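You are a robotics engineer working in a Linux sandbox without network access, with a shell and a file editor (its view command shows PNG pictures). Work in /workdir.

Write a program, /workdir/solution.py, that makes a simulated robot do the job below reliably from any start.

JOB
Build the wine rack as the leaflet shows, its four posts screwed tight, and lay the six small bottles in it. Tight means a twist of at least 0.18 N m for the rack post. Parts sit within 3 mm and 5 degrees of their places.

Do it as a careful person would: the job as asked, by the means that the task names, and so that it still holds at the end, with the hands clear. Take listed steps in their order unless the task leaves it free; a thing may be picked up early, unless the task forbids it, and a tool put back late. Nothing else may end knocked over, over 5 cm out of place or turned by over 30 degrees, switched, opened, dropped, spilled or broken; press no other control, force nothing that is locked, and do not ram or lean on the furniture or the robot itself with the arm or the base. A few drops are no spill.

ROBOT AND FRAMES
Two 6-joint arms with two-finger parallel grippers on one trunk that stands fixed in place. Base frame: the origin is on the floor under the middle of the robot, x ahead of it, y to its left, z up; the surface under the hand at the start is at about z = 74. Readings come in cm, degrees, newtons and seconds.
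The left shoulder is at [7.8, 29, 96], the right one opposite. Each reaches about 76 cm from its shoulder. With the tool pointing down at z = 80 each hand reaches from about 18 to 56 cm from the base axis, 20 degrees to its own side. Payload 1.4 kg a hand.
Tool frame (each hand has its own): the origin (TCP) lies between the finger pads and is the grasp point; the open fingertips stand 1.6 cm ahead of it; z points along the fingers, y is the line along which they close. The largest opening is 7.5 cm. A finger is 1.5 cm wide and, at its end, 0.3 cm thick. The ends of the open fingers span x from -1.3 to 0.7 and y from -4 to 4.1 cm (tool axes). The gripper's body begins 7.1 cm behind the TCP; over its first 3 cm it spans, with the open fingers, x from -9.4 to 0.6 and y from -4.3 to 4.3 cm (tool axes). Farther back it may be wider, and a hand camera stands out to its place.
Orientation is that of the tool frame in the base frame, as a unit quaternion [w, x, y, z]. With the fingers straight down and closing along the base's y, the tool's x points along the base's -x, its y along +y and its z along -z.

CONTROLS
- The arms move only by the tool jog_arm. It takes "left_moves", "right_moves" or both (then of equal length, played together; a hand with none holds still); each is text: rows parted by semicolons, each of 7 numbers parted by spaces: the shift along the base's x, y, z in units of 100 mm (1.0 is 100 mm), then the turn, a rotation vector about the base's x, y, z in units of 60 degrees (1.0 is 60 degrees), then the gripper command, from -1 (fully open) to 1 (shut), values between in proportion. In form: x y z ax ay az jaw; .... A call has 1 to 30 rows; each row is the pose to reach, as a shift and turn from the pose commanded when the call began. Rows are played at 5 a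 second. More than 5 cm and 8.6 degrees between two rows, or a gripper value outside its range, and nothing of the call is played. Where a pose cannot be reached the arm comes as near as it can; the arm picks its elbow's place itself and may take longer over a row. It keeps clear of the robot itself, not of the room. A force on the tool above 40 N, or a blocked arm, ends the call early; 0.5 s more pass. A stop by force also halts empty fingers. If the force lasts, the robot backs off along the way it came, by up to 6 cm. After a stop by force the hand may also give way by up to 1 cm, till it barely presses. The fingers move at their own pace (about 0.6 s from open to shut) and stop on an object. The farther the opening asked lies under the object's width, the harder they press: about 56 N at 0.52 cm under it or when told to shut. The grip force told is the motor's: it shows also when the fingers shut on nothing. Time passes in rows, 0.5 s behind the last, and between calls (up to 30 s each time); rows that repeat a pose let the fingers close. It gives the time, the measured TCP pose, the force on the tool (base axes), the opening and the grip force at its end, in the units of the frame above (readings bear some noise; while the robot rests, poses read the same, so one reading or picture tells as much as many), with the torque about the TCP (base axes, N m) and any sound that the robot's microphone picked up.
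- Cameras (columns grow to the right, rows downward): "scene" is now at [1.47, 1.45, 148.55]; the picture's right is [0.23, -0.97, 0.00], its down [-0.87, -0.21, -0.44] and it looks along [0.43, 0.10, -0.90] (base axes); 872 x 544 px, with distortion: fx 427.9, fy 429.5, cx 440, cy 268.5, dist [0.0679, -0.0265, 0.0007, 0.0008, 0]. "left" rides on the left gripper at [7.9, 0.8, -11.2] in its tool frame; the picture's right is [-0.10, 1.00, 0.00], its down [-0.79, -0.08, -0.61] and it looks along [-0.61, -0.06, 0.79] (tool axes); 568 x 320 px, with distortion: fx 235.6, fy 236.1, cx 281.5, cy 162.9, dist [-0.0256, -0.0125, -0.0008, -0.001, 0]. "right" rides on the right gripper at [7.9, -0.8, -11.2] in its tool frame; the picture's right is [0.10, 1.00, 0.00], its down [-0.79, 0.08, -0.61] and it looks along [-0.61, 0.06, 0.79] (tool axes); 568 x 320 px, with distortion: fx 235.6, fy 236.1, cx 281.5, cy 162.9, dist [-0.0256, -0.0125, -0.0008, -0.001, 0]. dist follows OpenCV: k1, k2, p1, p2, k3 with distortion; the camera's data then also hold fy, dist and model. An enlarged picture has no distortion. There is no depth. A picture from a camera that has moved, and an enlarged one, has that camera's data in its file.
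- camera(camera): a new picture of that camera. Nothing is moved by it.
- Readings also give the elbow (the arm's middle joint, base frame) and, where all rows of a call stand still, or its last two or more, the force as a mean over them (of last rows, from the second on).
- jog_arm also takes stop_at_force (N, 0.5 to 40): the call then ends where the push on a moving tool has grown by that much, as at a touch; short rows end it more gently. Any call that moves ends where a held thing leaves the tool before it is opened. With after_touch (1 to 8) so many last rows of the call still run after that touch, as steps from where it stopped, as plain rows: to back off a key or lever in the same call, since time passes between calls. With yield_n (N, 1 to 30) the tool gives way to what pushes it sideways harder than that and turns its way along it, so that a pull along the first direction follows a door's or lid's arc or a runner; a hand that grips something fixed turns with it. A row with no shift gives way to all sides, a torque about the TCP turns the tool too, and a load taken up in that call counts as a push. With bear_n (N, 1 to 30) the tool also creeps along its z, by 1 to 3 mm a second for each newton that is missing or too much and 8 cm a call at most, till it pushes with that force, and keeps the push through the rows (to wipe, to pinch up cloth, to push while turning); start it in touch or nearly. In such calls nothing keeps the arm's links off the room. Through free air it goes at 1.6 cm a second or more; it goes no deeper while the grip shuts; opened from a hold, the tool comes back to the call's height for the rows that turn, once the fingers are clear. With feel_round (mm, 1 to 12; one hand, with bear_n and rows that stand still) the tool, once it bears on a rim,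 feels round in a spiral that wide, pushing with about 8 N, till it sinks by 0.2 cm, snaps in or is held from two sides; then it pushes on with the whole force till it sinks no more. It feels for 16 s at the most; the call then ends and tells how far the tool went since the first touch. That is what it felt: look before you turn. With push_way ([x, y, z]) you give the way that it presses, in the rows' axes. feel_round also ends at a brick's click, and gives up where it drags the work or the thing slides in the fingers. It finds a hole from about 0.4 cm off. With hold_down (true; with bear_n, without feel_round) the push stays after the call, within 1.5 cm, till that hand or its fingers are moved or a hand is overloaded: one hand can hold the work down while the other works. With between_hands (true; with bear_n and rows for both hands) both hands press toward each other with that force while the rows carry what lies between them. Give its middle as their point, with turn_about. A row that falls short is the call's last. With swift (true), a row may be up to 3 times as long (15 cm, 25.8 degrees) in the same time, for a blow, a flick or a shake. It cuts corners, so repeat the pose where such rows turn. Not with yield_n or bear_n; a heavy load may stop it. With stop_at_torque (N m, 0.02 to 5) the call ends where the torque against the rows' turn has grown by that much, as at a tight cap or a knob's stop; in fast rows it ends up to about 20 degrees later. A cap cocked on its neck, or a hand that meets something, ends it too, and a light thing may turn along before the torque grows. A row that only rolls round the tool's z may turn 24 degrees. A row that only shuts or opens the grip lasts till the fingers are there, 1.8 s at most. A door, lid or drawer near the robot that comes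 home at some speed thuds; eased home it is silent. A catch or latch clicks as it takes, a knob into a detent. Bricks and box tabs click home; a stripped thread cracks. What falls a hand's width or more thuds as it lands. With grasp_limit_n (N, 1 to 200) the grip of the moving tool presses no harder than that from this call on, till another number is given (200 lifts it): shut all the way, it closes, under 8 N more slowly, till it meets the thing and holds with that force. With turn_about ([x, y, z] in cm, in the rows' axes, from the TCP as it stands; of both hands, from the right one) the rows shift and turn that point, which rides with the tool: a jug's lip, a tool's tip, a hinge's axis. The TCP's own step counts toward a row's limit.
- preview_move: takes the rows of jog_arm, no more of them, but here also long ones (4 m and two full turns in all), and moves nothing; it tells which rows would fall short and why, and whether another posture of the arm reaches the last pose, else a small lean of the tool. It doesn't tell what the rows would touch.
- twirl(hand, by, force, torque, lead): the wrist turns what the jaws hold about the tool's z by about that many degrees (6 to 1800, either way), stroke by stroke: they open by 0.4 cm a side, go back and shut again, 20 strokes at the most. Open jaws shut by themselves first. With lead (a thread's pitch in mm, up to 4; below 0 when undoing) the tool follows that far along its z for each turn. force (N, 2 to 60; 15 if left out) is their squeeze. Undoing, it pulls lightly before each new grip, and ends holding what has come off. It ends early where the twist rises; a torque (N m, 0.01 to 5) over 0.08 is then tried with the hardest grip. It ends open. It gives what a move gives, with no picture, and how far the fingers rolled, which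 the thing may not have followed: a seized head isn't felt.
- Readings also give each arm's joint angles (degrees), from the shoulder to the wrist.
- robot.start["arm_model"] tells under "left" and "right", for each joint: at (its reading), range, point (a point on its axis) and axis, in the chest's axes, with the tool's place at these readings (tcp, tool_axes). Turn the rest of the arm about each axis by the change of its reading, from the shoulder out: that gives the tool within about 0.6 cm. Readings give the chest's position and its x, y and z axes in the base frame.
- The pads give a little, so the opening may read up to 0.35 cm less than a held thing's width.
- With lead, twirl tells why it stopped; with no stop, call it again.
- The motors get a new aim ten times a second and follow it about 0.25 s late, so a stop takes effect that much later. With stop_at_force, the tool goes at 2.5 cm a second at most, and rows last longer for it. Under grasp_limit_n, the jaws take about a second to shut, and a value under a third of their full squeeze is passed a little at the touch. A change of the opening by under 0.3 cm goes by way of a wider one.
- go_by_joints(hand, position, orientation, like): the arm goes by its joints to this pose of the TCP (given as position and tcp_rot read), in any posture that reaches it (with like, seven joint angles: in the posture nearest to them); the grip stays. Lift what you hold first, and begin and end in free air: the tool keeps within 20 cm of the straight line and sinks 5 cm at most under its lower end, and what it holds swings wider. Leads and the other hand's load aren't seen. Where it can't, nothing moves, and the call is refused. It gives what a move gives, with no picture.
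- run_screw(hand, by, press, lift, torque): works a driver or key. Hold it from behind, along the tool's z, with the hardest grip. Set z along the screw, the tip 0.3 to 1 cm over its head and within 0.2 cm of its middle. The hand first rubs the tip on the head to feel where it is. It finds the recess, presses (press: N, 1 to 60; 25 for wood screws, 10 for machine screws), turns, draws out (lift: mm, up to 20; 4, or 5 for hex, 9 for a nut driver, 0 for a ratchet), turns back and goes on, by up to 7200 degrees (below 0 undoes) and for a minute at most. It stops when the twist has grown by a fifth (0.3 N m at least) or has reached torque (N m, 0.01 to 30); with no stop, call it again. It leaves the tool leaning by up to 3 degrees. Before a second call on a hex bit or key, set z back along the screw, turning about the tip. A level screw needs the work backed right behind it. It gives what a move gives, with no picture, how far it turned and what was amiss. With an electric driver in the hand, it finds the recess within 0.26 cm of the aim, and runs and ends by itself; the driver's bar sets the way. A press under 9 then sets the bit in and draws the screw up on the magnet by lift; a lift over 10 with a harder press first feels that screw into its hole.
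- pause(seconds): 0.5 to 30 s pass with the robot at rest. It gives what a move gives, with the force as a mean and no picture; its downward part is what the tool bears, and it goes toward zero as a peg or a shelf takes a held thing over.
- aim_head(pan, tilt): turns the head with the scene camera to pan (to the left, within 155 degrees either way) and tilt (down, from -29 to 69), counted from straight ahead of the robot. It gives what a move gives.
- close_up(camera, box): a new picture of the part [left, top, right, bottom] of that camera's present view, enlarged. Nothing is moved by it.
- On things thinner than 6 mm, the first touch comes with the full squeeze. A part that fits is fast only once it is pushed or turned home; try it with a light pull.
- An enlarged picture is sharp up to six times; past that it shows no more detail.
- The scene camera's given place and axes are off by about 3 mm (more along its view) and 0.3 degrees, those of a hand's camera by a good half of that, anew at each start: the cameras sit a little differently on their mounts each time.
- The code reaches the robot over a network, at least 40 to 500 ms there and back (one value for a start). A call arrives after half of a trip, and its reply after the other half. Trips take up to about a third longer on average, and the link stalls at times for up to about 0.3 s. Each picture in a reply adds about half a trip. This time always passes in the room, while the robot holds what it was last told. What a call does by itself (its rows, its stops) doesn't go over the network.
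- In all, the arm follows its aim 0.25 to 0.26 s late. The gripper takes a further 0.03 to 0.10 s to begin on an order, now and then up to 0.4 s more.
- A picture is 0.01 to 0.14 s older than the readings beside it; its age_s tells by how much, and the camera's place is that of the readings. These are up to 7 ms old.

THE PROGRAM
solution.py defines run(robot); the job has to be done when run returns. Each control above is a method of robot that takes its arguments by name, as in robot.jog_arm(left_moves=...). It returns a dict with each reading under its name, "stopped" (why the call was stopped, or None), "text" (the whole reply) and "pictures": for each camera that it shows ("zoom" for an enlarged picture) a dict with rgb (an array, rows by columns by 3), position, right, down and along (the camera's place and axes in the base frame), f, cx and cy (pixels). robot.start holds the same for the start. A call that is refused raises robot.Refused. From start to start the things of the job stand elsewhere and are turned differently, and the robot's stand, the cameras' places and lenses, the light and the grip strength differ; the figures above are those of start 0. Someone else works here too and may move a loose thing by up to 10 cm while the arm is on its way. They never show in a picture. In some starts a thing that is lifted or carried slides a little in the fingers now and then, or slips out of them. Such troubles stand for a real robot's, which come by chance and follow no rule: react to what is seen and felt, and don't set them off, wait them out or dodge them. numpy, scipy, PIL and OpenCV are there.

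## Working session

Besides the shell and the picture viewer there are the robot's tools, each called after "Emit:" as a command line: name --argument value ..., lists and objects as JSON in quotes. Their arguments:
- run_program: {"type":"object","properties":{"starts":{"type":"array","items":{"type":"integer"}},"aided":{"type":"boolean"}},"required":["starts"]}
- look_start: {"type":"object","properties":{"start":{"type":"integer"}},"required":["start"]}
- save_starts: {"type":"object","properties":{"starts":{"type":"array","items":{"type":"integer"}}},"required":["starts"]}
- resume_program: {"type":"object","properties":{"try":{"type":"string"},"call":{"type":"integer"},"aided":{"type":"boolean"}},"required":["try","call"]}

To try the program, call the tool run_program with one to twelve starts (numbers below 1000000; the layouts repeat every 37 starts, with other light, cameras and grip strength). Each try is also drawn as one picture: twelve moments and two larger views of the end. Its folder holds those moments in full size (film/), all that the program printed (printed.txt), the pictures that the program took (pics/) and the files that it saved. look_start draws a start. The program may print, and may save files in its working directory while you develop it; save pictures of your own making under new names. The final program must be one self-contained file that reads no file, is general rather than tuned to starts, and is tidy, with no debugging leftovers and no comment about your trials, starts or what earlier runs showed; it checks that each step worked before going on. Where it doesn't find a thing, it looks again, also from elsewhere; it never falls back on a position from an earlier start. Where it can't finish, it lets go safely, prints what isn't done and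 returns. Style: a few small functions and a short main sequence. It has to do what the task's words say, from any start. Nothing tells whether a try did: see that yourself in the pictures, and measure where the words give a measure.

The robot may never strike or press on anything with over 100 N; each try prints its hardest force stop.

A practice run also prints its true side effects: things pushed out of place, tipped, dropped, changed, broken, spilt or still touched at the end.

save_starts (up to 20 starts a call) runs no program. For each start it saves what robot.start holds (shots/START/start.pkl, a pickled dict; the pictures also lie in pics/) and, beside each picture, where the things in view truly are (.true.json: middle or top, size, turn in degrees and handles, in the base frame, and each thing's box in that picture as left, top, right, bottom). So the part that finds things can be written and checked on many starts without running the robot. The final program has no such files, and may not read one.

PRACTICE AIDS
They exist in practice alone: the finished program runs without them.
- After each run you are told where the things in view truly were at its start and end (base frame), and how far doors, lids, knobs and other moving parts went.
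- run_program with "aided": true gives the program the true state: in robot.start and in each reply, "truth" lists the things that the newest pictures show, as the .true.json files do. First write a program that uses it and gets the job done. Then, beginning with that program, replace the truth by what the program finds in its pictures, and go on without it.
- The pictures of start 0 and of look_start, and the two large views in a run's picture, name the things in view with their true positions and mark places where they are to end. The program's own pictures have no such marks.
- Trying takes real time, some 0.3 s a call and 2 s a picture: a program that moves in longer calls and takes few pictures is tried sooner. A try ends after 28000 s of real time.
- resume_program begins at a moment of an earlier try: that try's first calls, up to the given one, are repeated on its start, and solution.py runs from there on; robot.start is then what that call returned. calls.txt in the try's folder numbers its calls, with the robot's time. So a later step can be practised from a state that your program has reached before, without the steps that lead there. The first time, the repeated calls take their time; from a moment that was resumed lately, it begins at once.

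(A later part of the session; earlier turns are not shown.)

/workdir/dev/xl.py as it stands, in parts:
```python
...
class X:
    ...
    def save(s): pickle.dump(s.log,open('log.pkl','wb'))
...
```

```bash
cd /workdir; cat > dev/end036.txt <<'E'
249|40.1 -9.1 89|34.6 -9.0 86.0 45.6 -9.3 85.6 40.3 4.3 86.4 40.5 -1.6 88.1 40.4 -9.2 79.5 40.4 -1.7 79.5 34.5 -9.2 77.4 45.5 -9.3 77.0 40.0 -22.7 86.4 40.3 -16.6 88.1 40.3 -9.2 88.1 40.2 -16.7 79.5 45.7 4.3 82.2 34.7 4.4 82.2 34.4 -22.6 82.2
251|39.9 -2.6 -90|34.4 -2.7 77.4 45.3 -2.7 77.0 39.8 10.9 86.4 40.2 4.8 79.5 40.2 -10.2 79.5 40.2 -2.7 88.1 34.3 -2.7 86.0 45.4 -2.7 85.6 39.9 -16.2 86.4 40.3 -2.7 79.5 40.3 4.8 88.1 40.1 -10.2 88.1 34.4 10.9 82.2 45.4 10.8 82.2 34.3 -16.1 82.2
253|40.9 1.5 -95|35.4 2.0 86.0 46.4 1.1 85.6 41.9 15.0 86.4 41.4 1.5 79.5 41.8 9.0 79.5 41.9 9.0 88.1 35.5 1.9 77.4 46.5 1.2 77.0 39.9 -11.9 86.4 40.6 -5.9 88.1 40.7 -6.0 79.5 41.2 1.5 88.1 47.4 14.5 82.2 36.5 15.4 82.2 34.3 -11.5 82.2
254|39.7 2.4 -83|34.3 1.7 86.0 45.2 3.2 77.0 38.0 15.8 86.4 40.0 2.5 79.5 39.1 9.9 88.1 40.2 2.5 88.1 34.2 1.7 77.4 45.2 3.1 85.6 41.3 -11.0 86.4 41.0 -5.0 88.1 40.9 -4.9 79.5 39.2 9.9 79.5 43.5 16.5 82.2 46.9 -10.3 82.2 32.6 15.1 82.2
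255|40.5 -8.5 -92|35.0 -8.4 77.4 46.1 -8.8 85.6 40.9 5.0 86.4 40.9 -8.6 79.5 41.0 -1.1 88.1 41.2 -1.1 79.5 34.9 -8.4 86.0 46.1 -8.8 77.0 39.9 -22.0 86.4 40.7 -8.6 88.1 40.5 -16.1 88.1 40.4 -16.1 79.5 46.5 4.8 82.2 35.5 5.1 82.2 34.5 -21.8 82.2
258|40.2 -7.5 -92|34.6 -7.4 86.0 45.6 -7.6 85.6 40.5 6.0 86.4 40.5 -7.5 79.5 40.2 -15.0 88.1 40.6 0.0 79.5 34.6 -7.4 77.4 45.6 -7.6 77.0 39.8 -21.0 86.4 40.4 -15.0 79.5 40.8 0.0 88.1 40.5 -7.5 88.1 34.3 -20.8 82.2 46.0 5.9 82.2 35.0 6.2 82.2
260|33.9 2.5 -92|28.4 2.7 77.4 39.4 2.3 77.0 34.4 16.0 86.4 34.3 2.5 88.1 34.5 9.9 88.1 34.2 2.5 79.5 28.5 2.6 86.0 39.5 2.3 85.6 33.6 -11.0 86.4 34.1 -5.0 79.5 34.0 -5.0 88.1 34.4 10.0 79.5 28.8 16.2 82.2 39.8 15.9 82.2 39.0 -11.1 82.2
261|42.3 -4.6 106|37.0 -6.2 77.4 47.5 -3.1 77.0 38.4 8.3 86.4 40.7 2.7 88.1 42.8 -4.6 88.1 42.6 -4.6 79.5 37.1 -6.3 86.0 47.6 -3.1 85.6 46.2 -17.6 86.4 44.7 -11.7 79.5 40.5 2.7 79.5 44.8 -11.8 88.1 43.7 9.9 82.2 33.2 6.8 82.2 51.4 -16.0 82.2
264|37.5 -12.5 -90|32.0 -12.5 77.4 43.0 -12.5 85.6 37.4 0.9 86.4 37.8 -20.0 88.1 37.8 -12.5 79.5 37.9 -5.0 88.1 32.0 -12.6 86.0 42.9 -12.5 77.0 37.5 -26.0 86.4 37.7 -5.0 79.5 37.9 -12.5 88.1 37.8 -20.0 79.5 43.0 1.0 82.2 32.0 1.0 82.2 43.0 -26.0 82.2
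267|37.5 -2.5 -90|32.0 -2.6 77.4 43.0 -2.6 85.6 37.5 11.0 86.4 37.9 4.9 88.1 37.9 -2.6 88.1 37.9 -10.0 79.5 32.0 -2.5 86.0 43.1 -2.4 77.0 37.5 -16.0 86.4 37.9 5.0 79.5 37.9 -2.5 79.5 37.8 -10.1 88.1 32.1 11.0 82.2 43.1 11.0 82.2 43.0 -16.0 82.2
270|41.0 3.1 -84|35.5 2.4 77.4 46.5 3.6 77.0 39.5 16.6 86.4 41.4 3.0 79.5 41.3 3.2 88.1 40.5 10.6 88.1 35.4 2.6 86.0 46.4 3.7 85.6 42.4 -10.3 86.4 42.1 -4.5 79.5 42.0 -4.3 88.1 40.6 10.5 79.5 45.0 17.1 82.2 34.1 15.9 82.2 47.9 -9.8 82.2
E
python dev/ev10.py dev/end036.txt; ls runs/036_start261; cmp solution.py dev/solution_036.py && echo unchanged; head -20 runs/036_start261/calls.txt | cut -c1-200
```

```text
249 15 {'post': 0.09, 'rail': 0.18, 'tie': 0.12, 'bottle': 0.2} bottle y [-0.02 -0.05 -0.12 -0.08 -0.15 -0.18]
251 15 {'post': 0.09, 'rail': 0.15, 'tie': 0.14, 'bottle': 0.16} bottle y [-0.07 -0.03 -0.05  0.05  0.03 -0.13]
253 15 {'post': 0.07, 'rail': 0.18, 'tie': 0.1, 'bottle': 0.15} bottle y [ 0.15 -0.05  0.05 -0.06  0.05 -0.05]
254 15 {'post': 0.06, 'rail': 0.12, 'tie': 0.08, 'bottle': 0.16} bottle y [-0.04 -0.01  0.16  0.02 -0.07  0.09]
255 15 {'post': 0.09, 'rail': 0.15, 'tie': 0.12, 'bottle': 0.2} bottle y [ 0.05 -0.12  0.08 -0.15 -0.08 -0.18]
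258 15 {'post': 0.08, 'rail': 0.11, 'tie': 0.05, 'bottle': 0.15} bottle y [-0.05 -0.15 -0.15  0.05  0.05 -0.05]
260 15 {'post': 0.07, 'rail': 0.11, 'tie': 0.11, 'bottle': 0.09} bottle y [ 0.05  0.04 -0.05  0.07 -0.03 -0.07]
261 15 {'post': 0.04, 'rail': 0.16, 'tie': 0.09, 'bottle': 0.19} bottle y [ 0.19  0.13 -0.06 -0.07 -0.    0.  ]
264 15 {'post': 0.0, 'rail': 0.1, 'tie': 0.14, 'bottle': 0.15} bottle y [-0.05 -0.05  0.05 -0.15  0.05 -0.05]
267 15 {'post': 0.06, 'rail': 0.16, 'tie': 0.06, 'bottle': 0.11} bottle y [ 0.02  0.05  0.08  0.02  0.05 -0.02]
270 15 {'post': 0.06, 'rail': 0.16, 'tie': 0.1, 'bottle': 0.19} bottle y [ 0.04 -0.04 -0.05 -0.06 -0.14  0.04]
calls.txt
film
film.png
pics
printed.txt
solution.py
unchanged
1 0.9 s go_by_joints
2 6.0 s jog_arm
3 7.0 s go_by_joints
4 11.9 s jog_arm
5 13.2 s aim_head
6 13.5 s close_up
7 13.9 s close_up
8 14.3 s close_up
9 14.7 s close_up
10 15.1 s close_up
11 15.5 s close_up
12 15.8 s close_up
13 26.2 s jog_arm
14 27.7 s jog_arm
15 27.9 s close_up
16 33.1 s jog_arm
17 33.4 s close_up
18 37.6 s jog_arm
19 37.8 s close_up
20 44.4 s jog_arm
```

View /workdir/runs/036_start261/film.png

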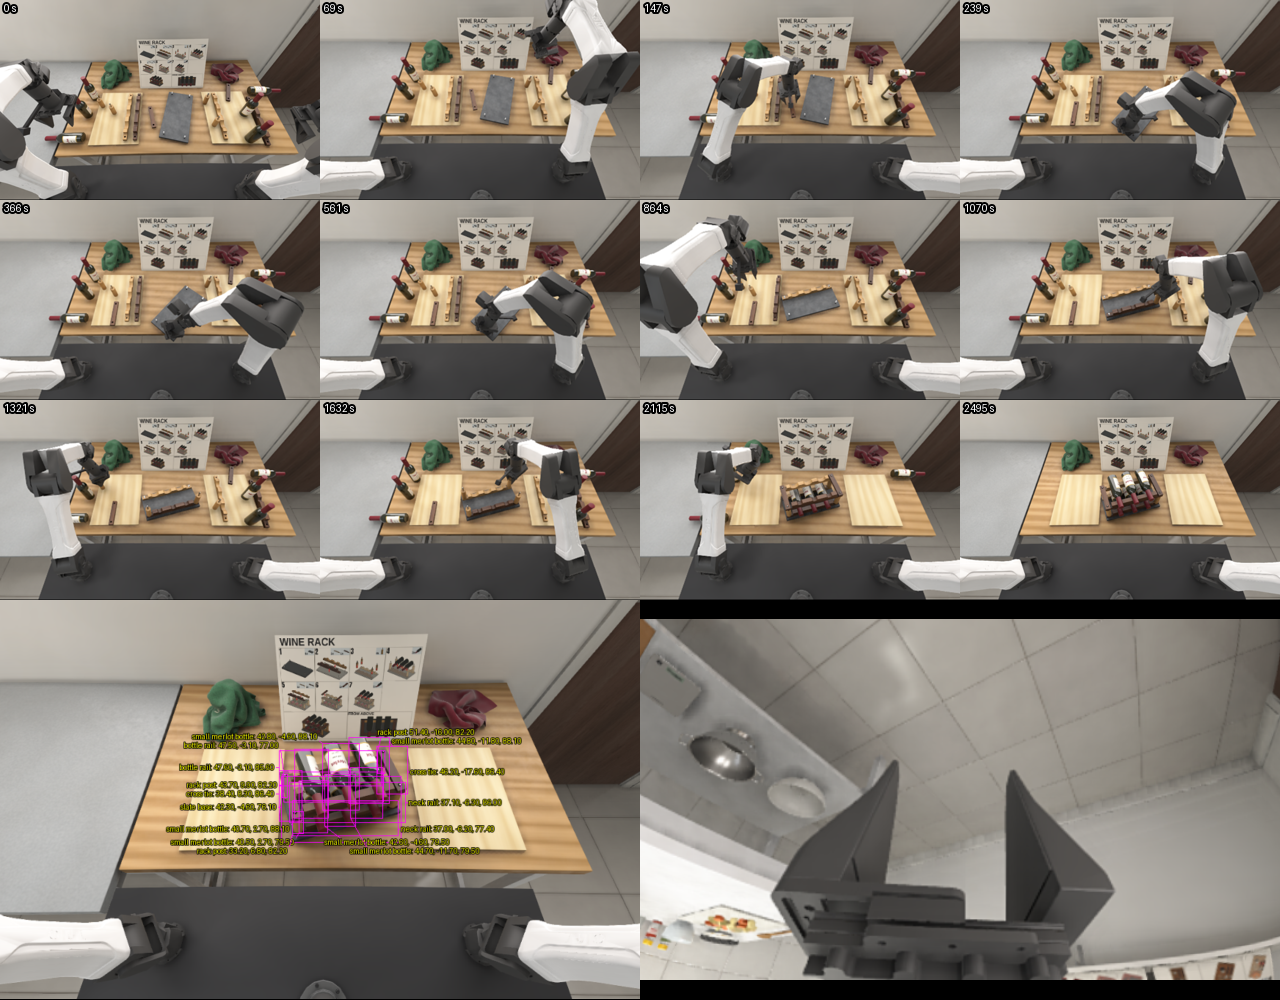

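View /workdir/runs/036_start255/film.png

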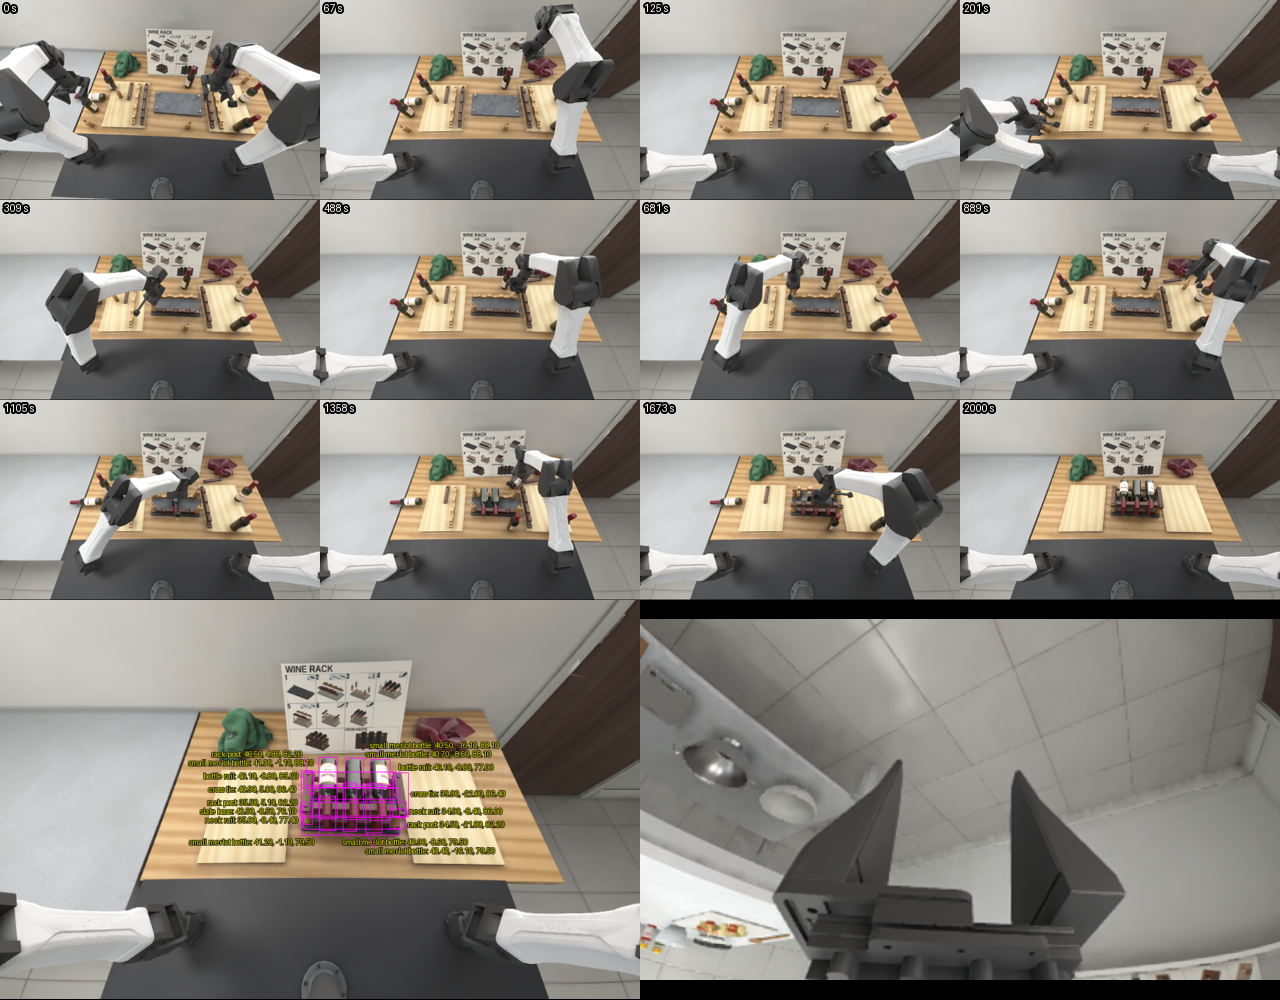

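```bash
cd /workdir; for s in 261 255 251 253 258; do echo == $s; grep -v "jog_arm$\|close_up$\|camera$\|go_by_joints$\|aim_head$\|preview_move$" runs/036_start$s/calls.txt | cut -c1-200 | head -20; done; grep -n "stop_at_force" solution.py; sed -n 1,87p src/i_base.py; ls runs/036_start261/pics | head -5;  ls runs/036_start261/pics | wc -l; ls runs/036_start261/film
```

```text
== 261
476 836.1 s pause
== 255
== 251
== 253
== 258


# ---------------------------------------------------------------- dragging the base to where both arms reach it

GYRATION = 10.0
RIM = np.r_[grid(np.linspace(-15.5, 15.5, 7), (-7.8, 7.8), 0.5), grid((-15.5, 15.5), (-2.6, 2.6), 0.5)]


def dragged(T, stud, ways, steps):
    """The poses that the base passes through while one stud is moved, again and again, by each of the ways."""
    poses = [np.tile(T, (len(ways), 1, 1))]
    for _ in range(steps):
        r = poses[-1][:, :3, :3] @ stud
        spin = np.cross(r, ways)[:, 2] / (GYRATION ** 2 + stud @ stud)
        at = poses[-1][:, :3, 3] + r
        poses.append(shift(*(at + ways).T) @ turn('z', np.degrees(spin)) @ shift(*-at.T) @ poses[-1])
    return np.stack(poses[1:], 1)


def base_is_placed(cell):
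    """Whether the base is near enough to the building site; the more drags have been made, the less is asked."""
    offset = inv(building_site(cell)) @ cell.base.T
    return np.abs(offset[[0, 1, 1], [3, 3, 0]] / [6, 4, 0.18]).max() < 1 + max(0, cell.drags - 8) / 4


def drags(cell):
    """All drags (stud, shift, poses passed), those that bring the base nearest to the building site first."""
    site, ways, found = building_site(cell), ring((0, 0, 0), 1, 24)[0], []
    for stud in STUDS:
        poses = dragged(cell.base.T, stud, ways, 16)
        rim = apply(poses, RIM)
        far = np.min([((rim - apply(site @ S, RIM)) ** 2).sum(-1).mean(-1) for S in BASE.symmetries], 0) ** 0.5
        for thing in cell.all(BOARD, LEAFLET):
            def depth(P):
                return (thing.kind.size[:2] / 2 + 0.3 - np.abs(apply(inv(thing.T), P)[..., :2])).min(-1).max(-1).clip(0)
            crush = depth(rim) if thing.kind is BOARD else (1.5 - thing.dist(rim).min(-1)).clip(0)
            far += 6 * np.maximum.accumulate((crush - crush[:, 0].min()).clip(0), 1)
        found += [(far[k, n] + 0.08 * n, stud, ways[k] * (n + 1), poses[k, :n + 1]) for k, n in enumerate(1 + far[:, 1:].argmin(1))]
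    return [drag[1:] for drag in sorted(found, key=lambda drag: drag[0])]


def drag_step(cell, stud, way, poses):
    """How to make this drag, or None if no arm can."""
    thing, steps = Thing(STUD, cell.base.T @ shift(*stud)), []
    rest = copy.copy(cell)
    rest.things = [t for t in cell.things if t is not cell.base]
    for arm, grasp in itertools.product(cell.arms, GRASPS[STUD]):
        ways = [judge(rest, arm, thing, shift(*way * part) @ thing.T, grasp) for part in (0, 0.5, 1.1)]
        costs = np.max([costs for costs, _ in ways], 0) + grasp.cost
        source, k = thing.T @ STUD.symmetries[costs.argmin()], costs.argmin()
        steps.append(Step(costs.min(), arm, thing, grasp, source, shift(*way) @ source, False, [t for _, blockers in ways for t in blockers[k]]))
    step = min(steps, key=lambda step: step.cost)
    swept = apply(poses, BASE.balls[:, :3])
    step.blockers.extend(t for t in cell.loose() if t.dist(swept).min() < 1.8 and t.dist(swept).min() < t.dist(cell.base.balls[0]).min() + 0.3)
    return step if step.cost < np.inf else None


def haul(arm, way):
    """Moves the tool by this level shift, aiming beyond it as far as the soft arm gives. Tells how far it went."""
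    start, beyond = arm.T, 0.7
    with contextlib.suppress(Trouble):
        for _ in range(3):
            arm.glide(shift(*way + beyond * unit(way)) @ start, 0.7, free=False)
            lack = norm(way) - (arm.T - start)[:3, 3] @ unit(way)
            if lack < 1.5:
                break
            beyond += min(lack, 2.5)
    return (arm.T - start)[:3, 3] * [1, 1, 0]


def drag_base(cell):
    """Makes one drag by a stud; or, if things are in its way, takes one of them aside."""
    for stud, way, poses in drags(cell)[:40]:
        step = drag_step(cell, stud, way, poses)
        if step and step.blockers:
            return perform(cell, step)
        if step:
            break
    else:
        raise Trouble('the base is out of reach')
    reach_for(cell, step, cell.rack)
    shut(step.arm, step.grasp, 25)
    cell.drags += 1
    cell.base.T = dragged(cell.base.T, stud, haul(step.arm, way)[None] / 16, 16)[0, -1]
    let_go(step.arm, 2.5)
    if cell.track([cell.close_up(cell.rack, 30)], cell.rack, sliding(1.2, 7))[0] < 0.6:
        raise Trouble('the base is not where it should be')
000_left.json
000_left.png
000_right.json
000_right.png
000_scene.json
890
00_0s.png
01_69s.png
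02_147s.png
03_239s.png
04_366s.png
05_561s.png
06_864s.png
07_1070s.png
08_1321s.png
09_1632s.png
10_2115s.png
11_2495s.png
```

View /workdir/runs/036_start251/film.png

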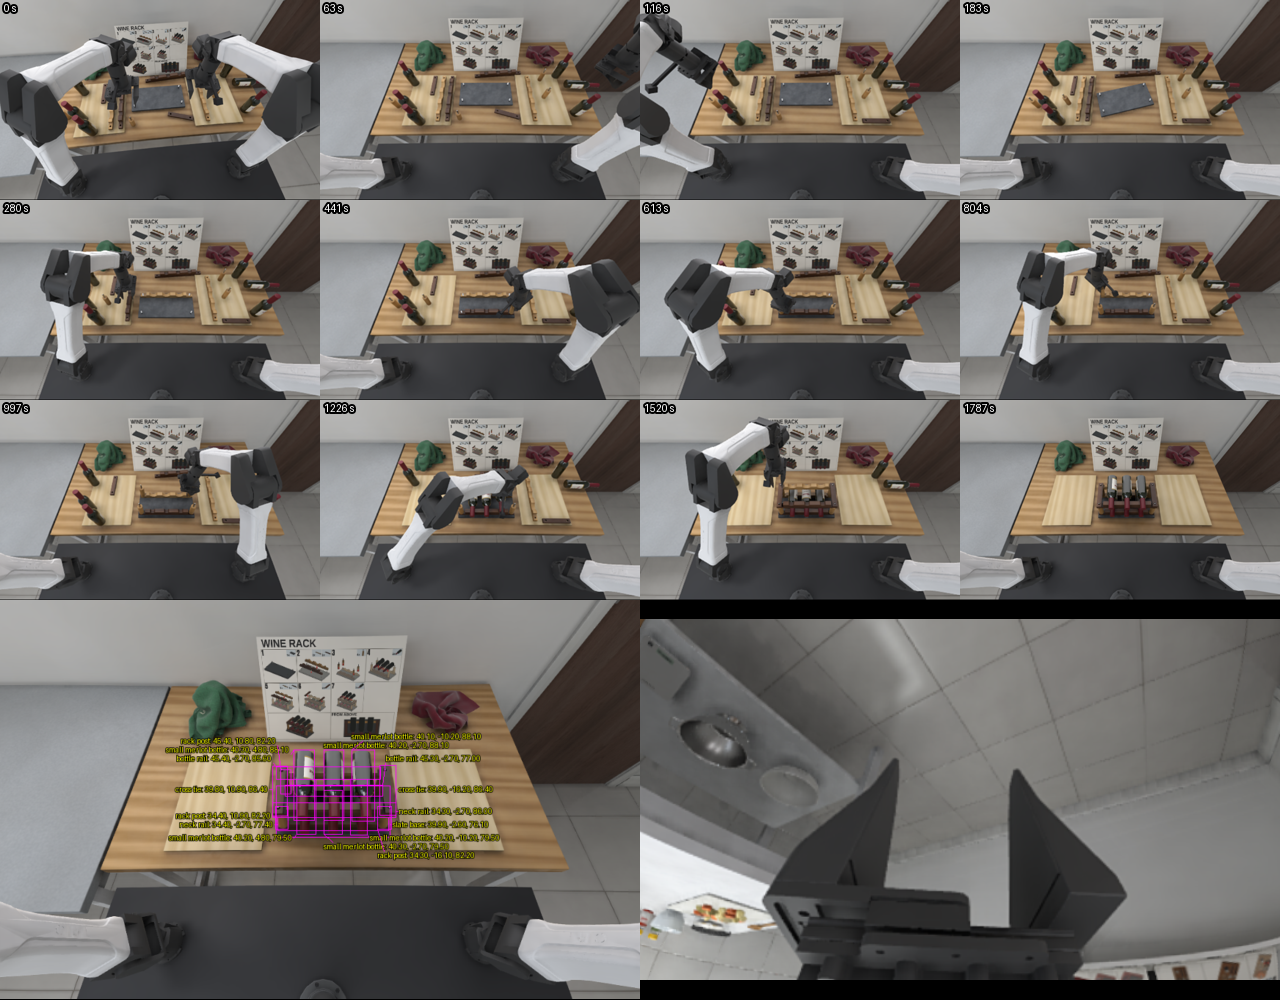

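```bash
cd /workdir; grep -n "suppress\|except " solution.py; sed -n 440,480p runs/036_start261/calls.txt | tr '\n' ';' | cut -c1-900; echo; python - <<'E'
from PIL import Image
f='runs/036_start261/film/'
ims=[Image.open(f+n) for n in ('03_239s.png','04_366s.png','05_561s.png','06_864s.png')]
w,h=ims[0].size;print(w,h)
o=Image.new('RGB',(2*w,2*h))
for i,m in enumerate(ims): o.paste(m.resize((w,h)),(i%2*w,i//2*h))
o.save('dev/v261.png')
E
```

```text
795:        except self.robot.Refused as why:
1284:    with contextlib.suppress(Trouble):
2030:    with contextlib.suppress(Trouble):
2162:        except (Trouble, ValueError) as trouble:
2176:        except Trouble as trouble:
2184:    except Trouble as trouble:
440 786.0 s close_up;441 788.8 s jog_arm;442 789.0 s close_up;443 791.6 s jog_arm;444 793.2 s jog_arm;445 794.8 s jog_arm;446 797.0 s jog_arm;447 797.3 s close_up;448 802.1 s jog_arm;449 802.4 s close_up;450 803.1 s close_up;451 803.4 s close_up;452 805.4 s jog_arm;453 805.6 s close_up;454 807.2 s close_up;455 807.6 s close_up;456 809.4 s jog_arm;457 810.7 s jog_arm;458 811.8 s jog_arm;459 813.6 s jog_arm;460 813.8 s close_up;461 814.6 s close_up;462 815.0 s close_up;463 817.5 s jog_arm;464 817.7 s close_up;465 818.4 s close_up;466 818.8 s close_up;467 820.3 s jog_arm;468 821.8 s jog_arm;469 824.4 s jog_arm;470 824.6 s close_up;471 825.6 s close_up;472 825.9 s close_up;473 828.5 s jog_arm;474 832.0 s jog_arm;475 832.2 s close_up;476 836.1 s pause;477 836.3 s close_up;478 844.1 s jog_arm;479 847.1 s jog_arm;480 847.3 s close_up;

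640 400
```

View /workdir/dev/v261.png

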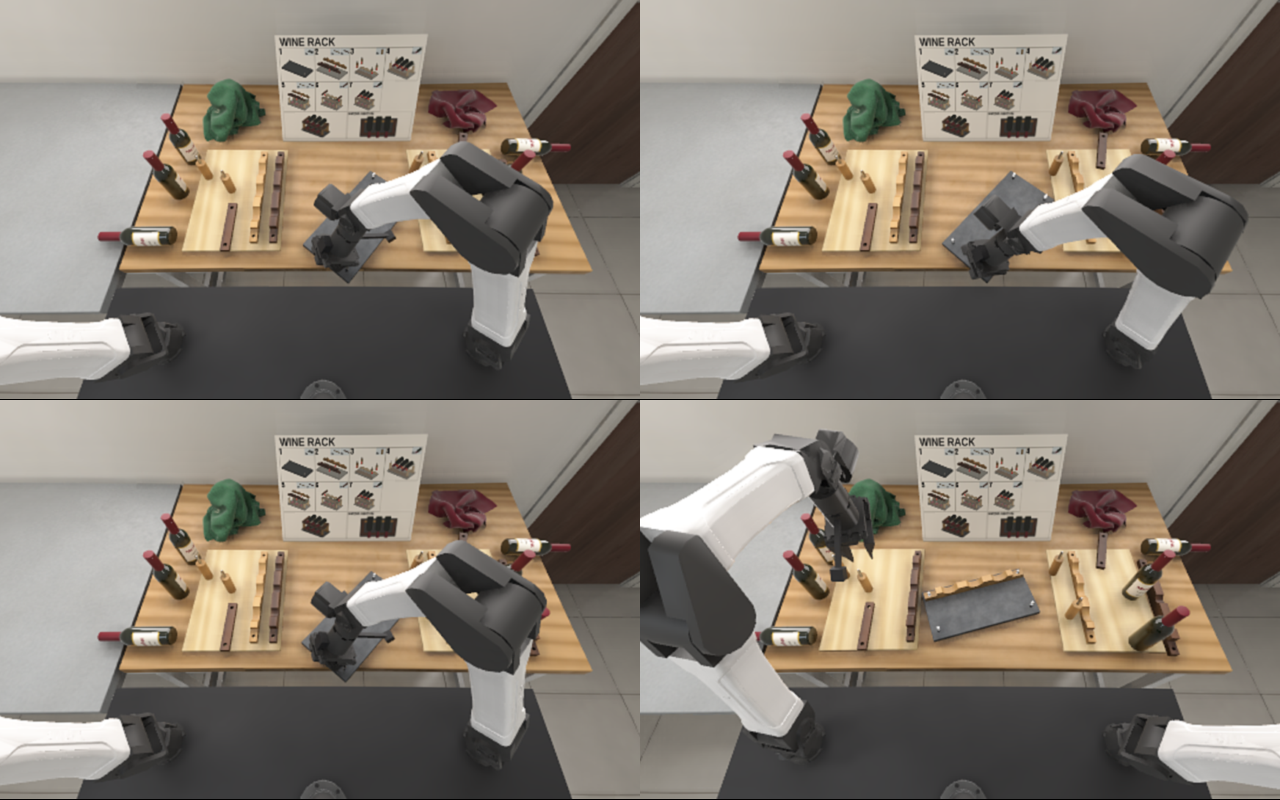

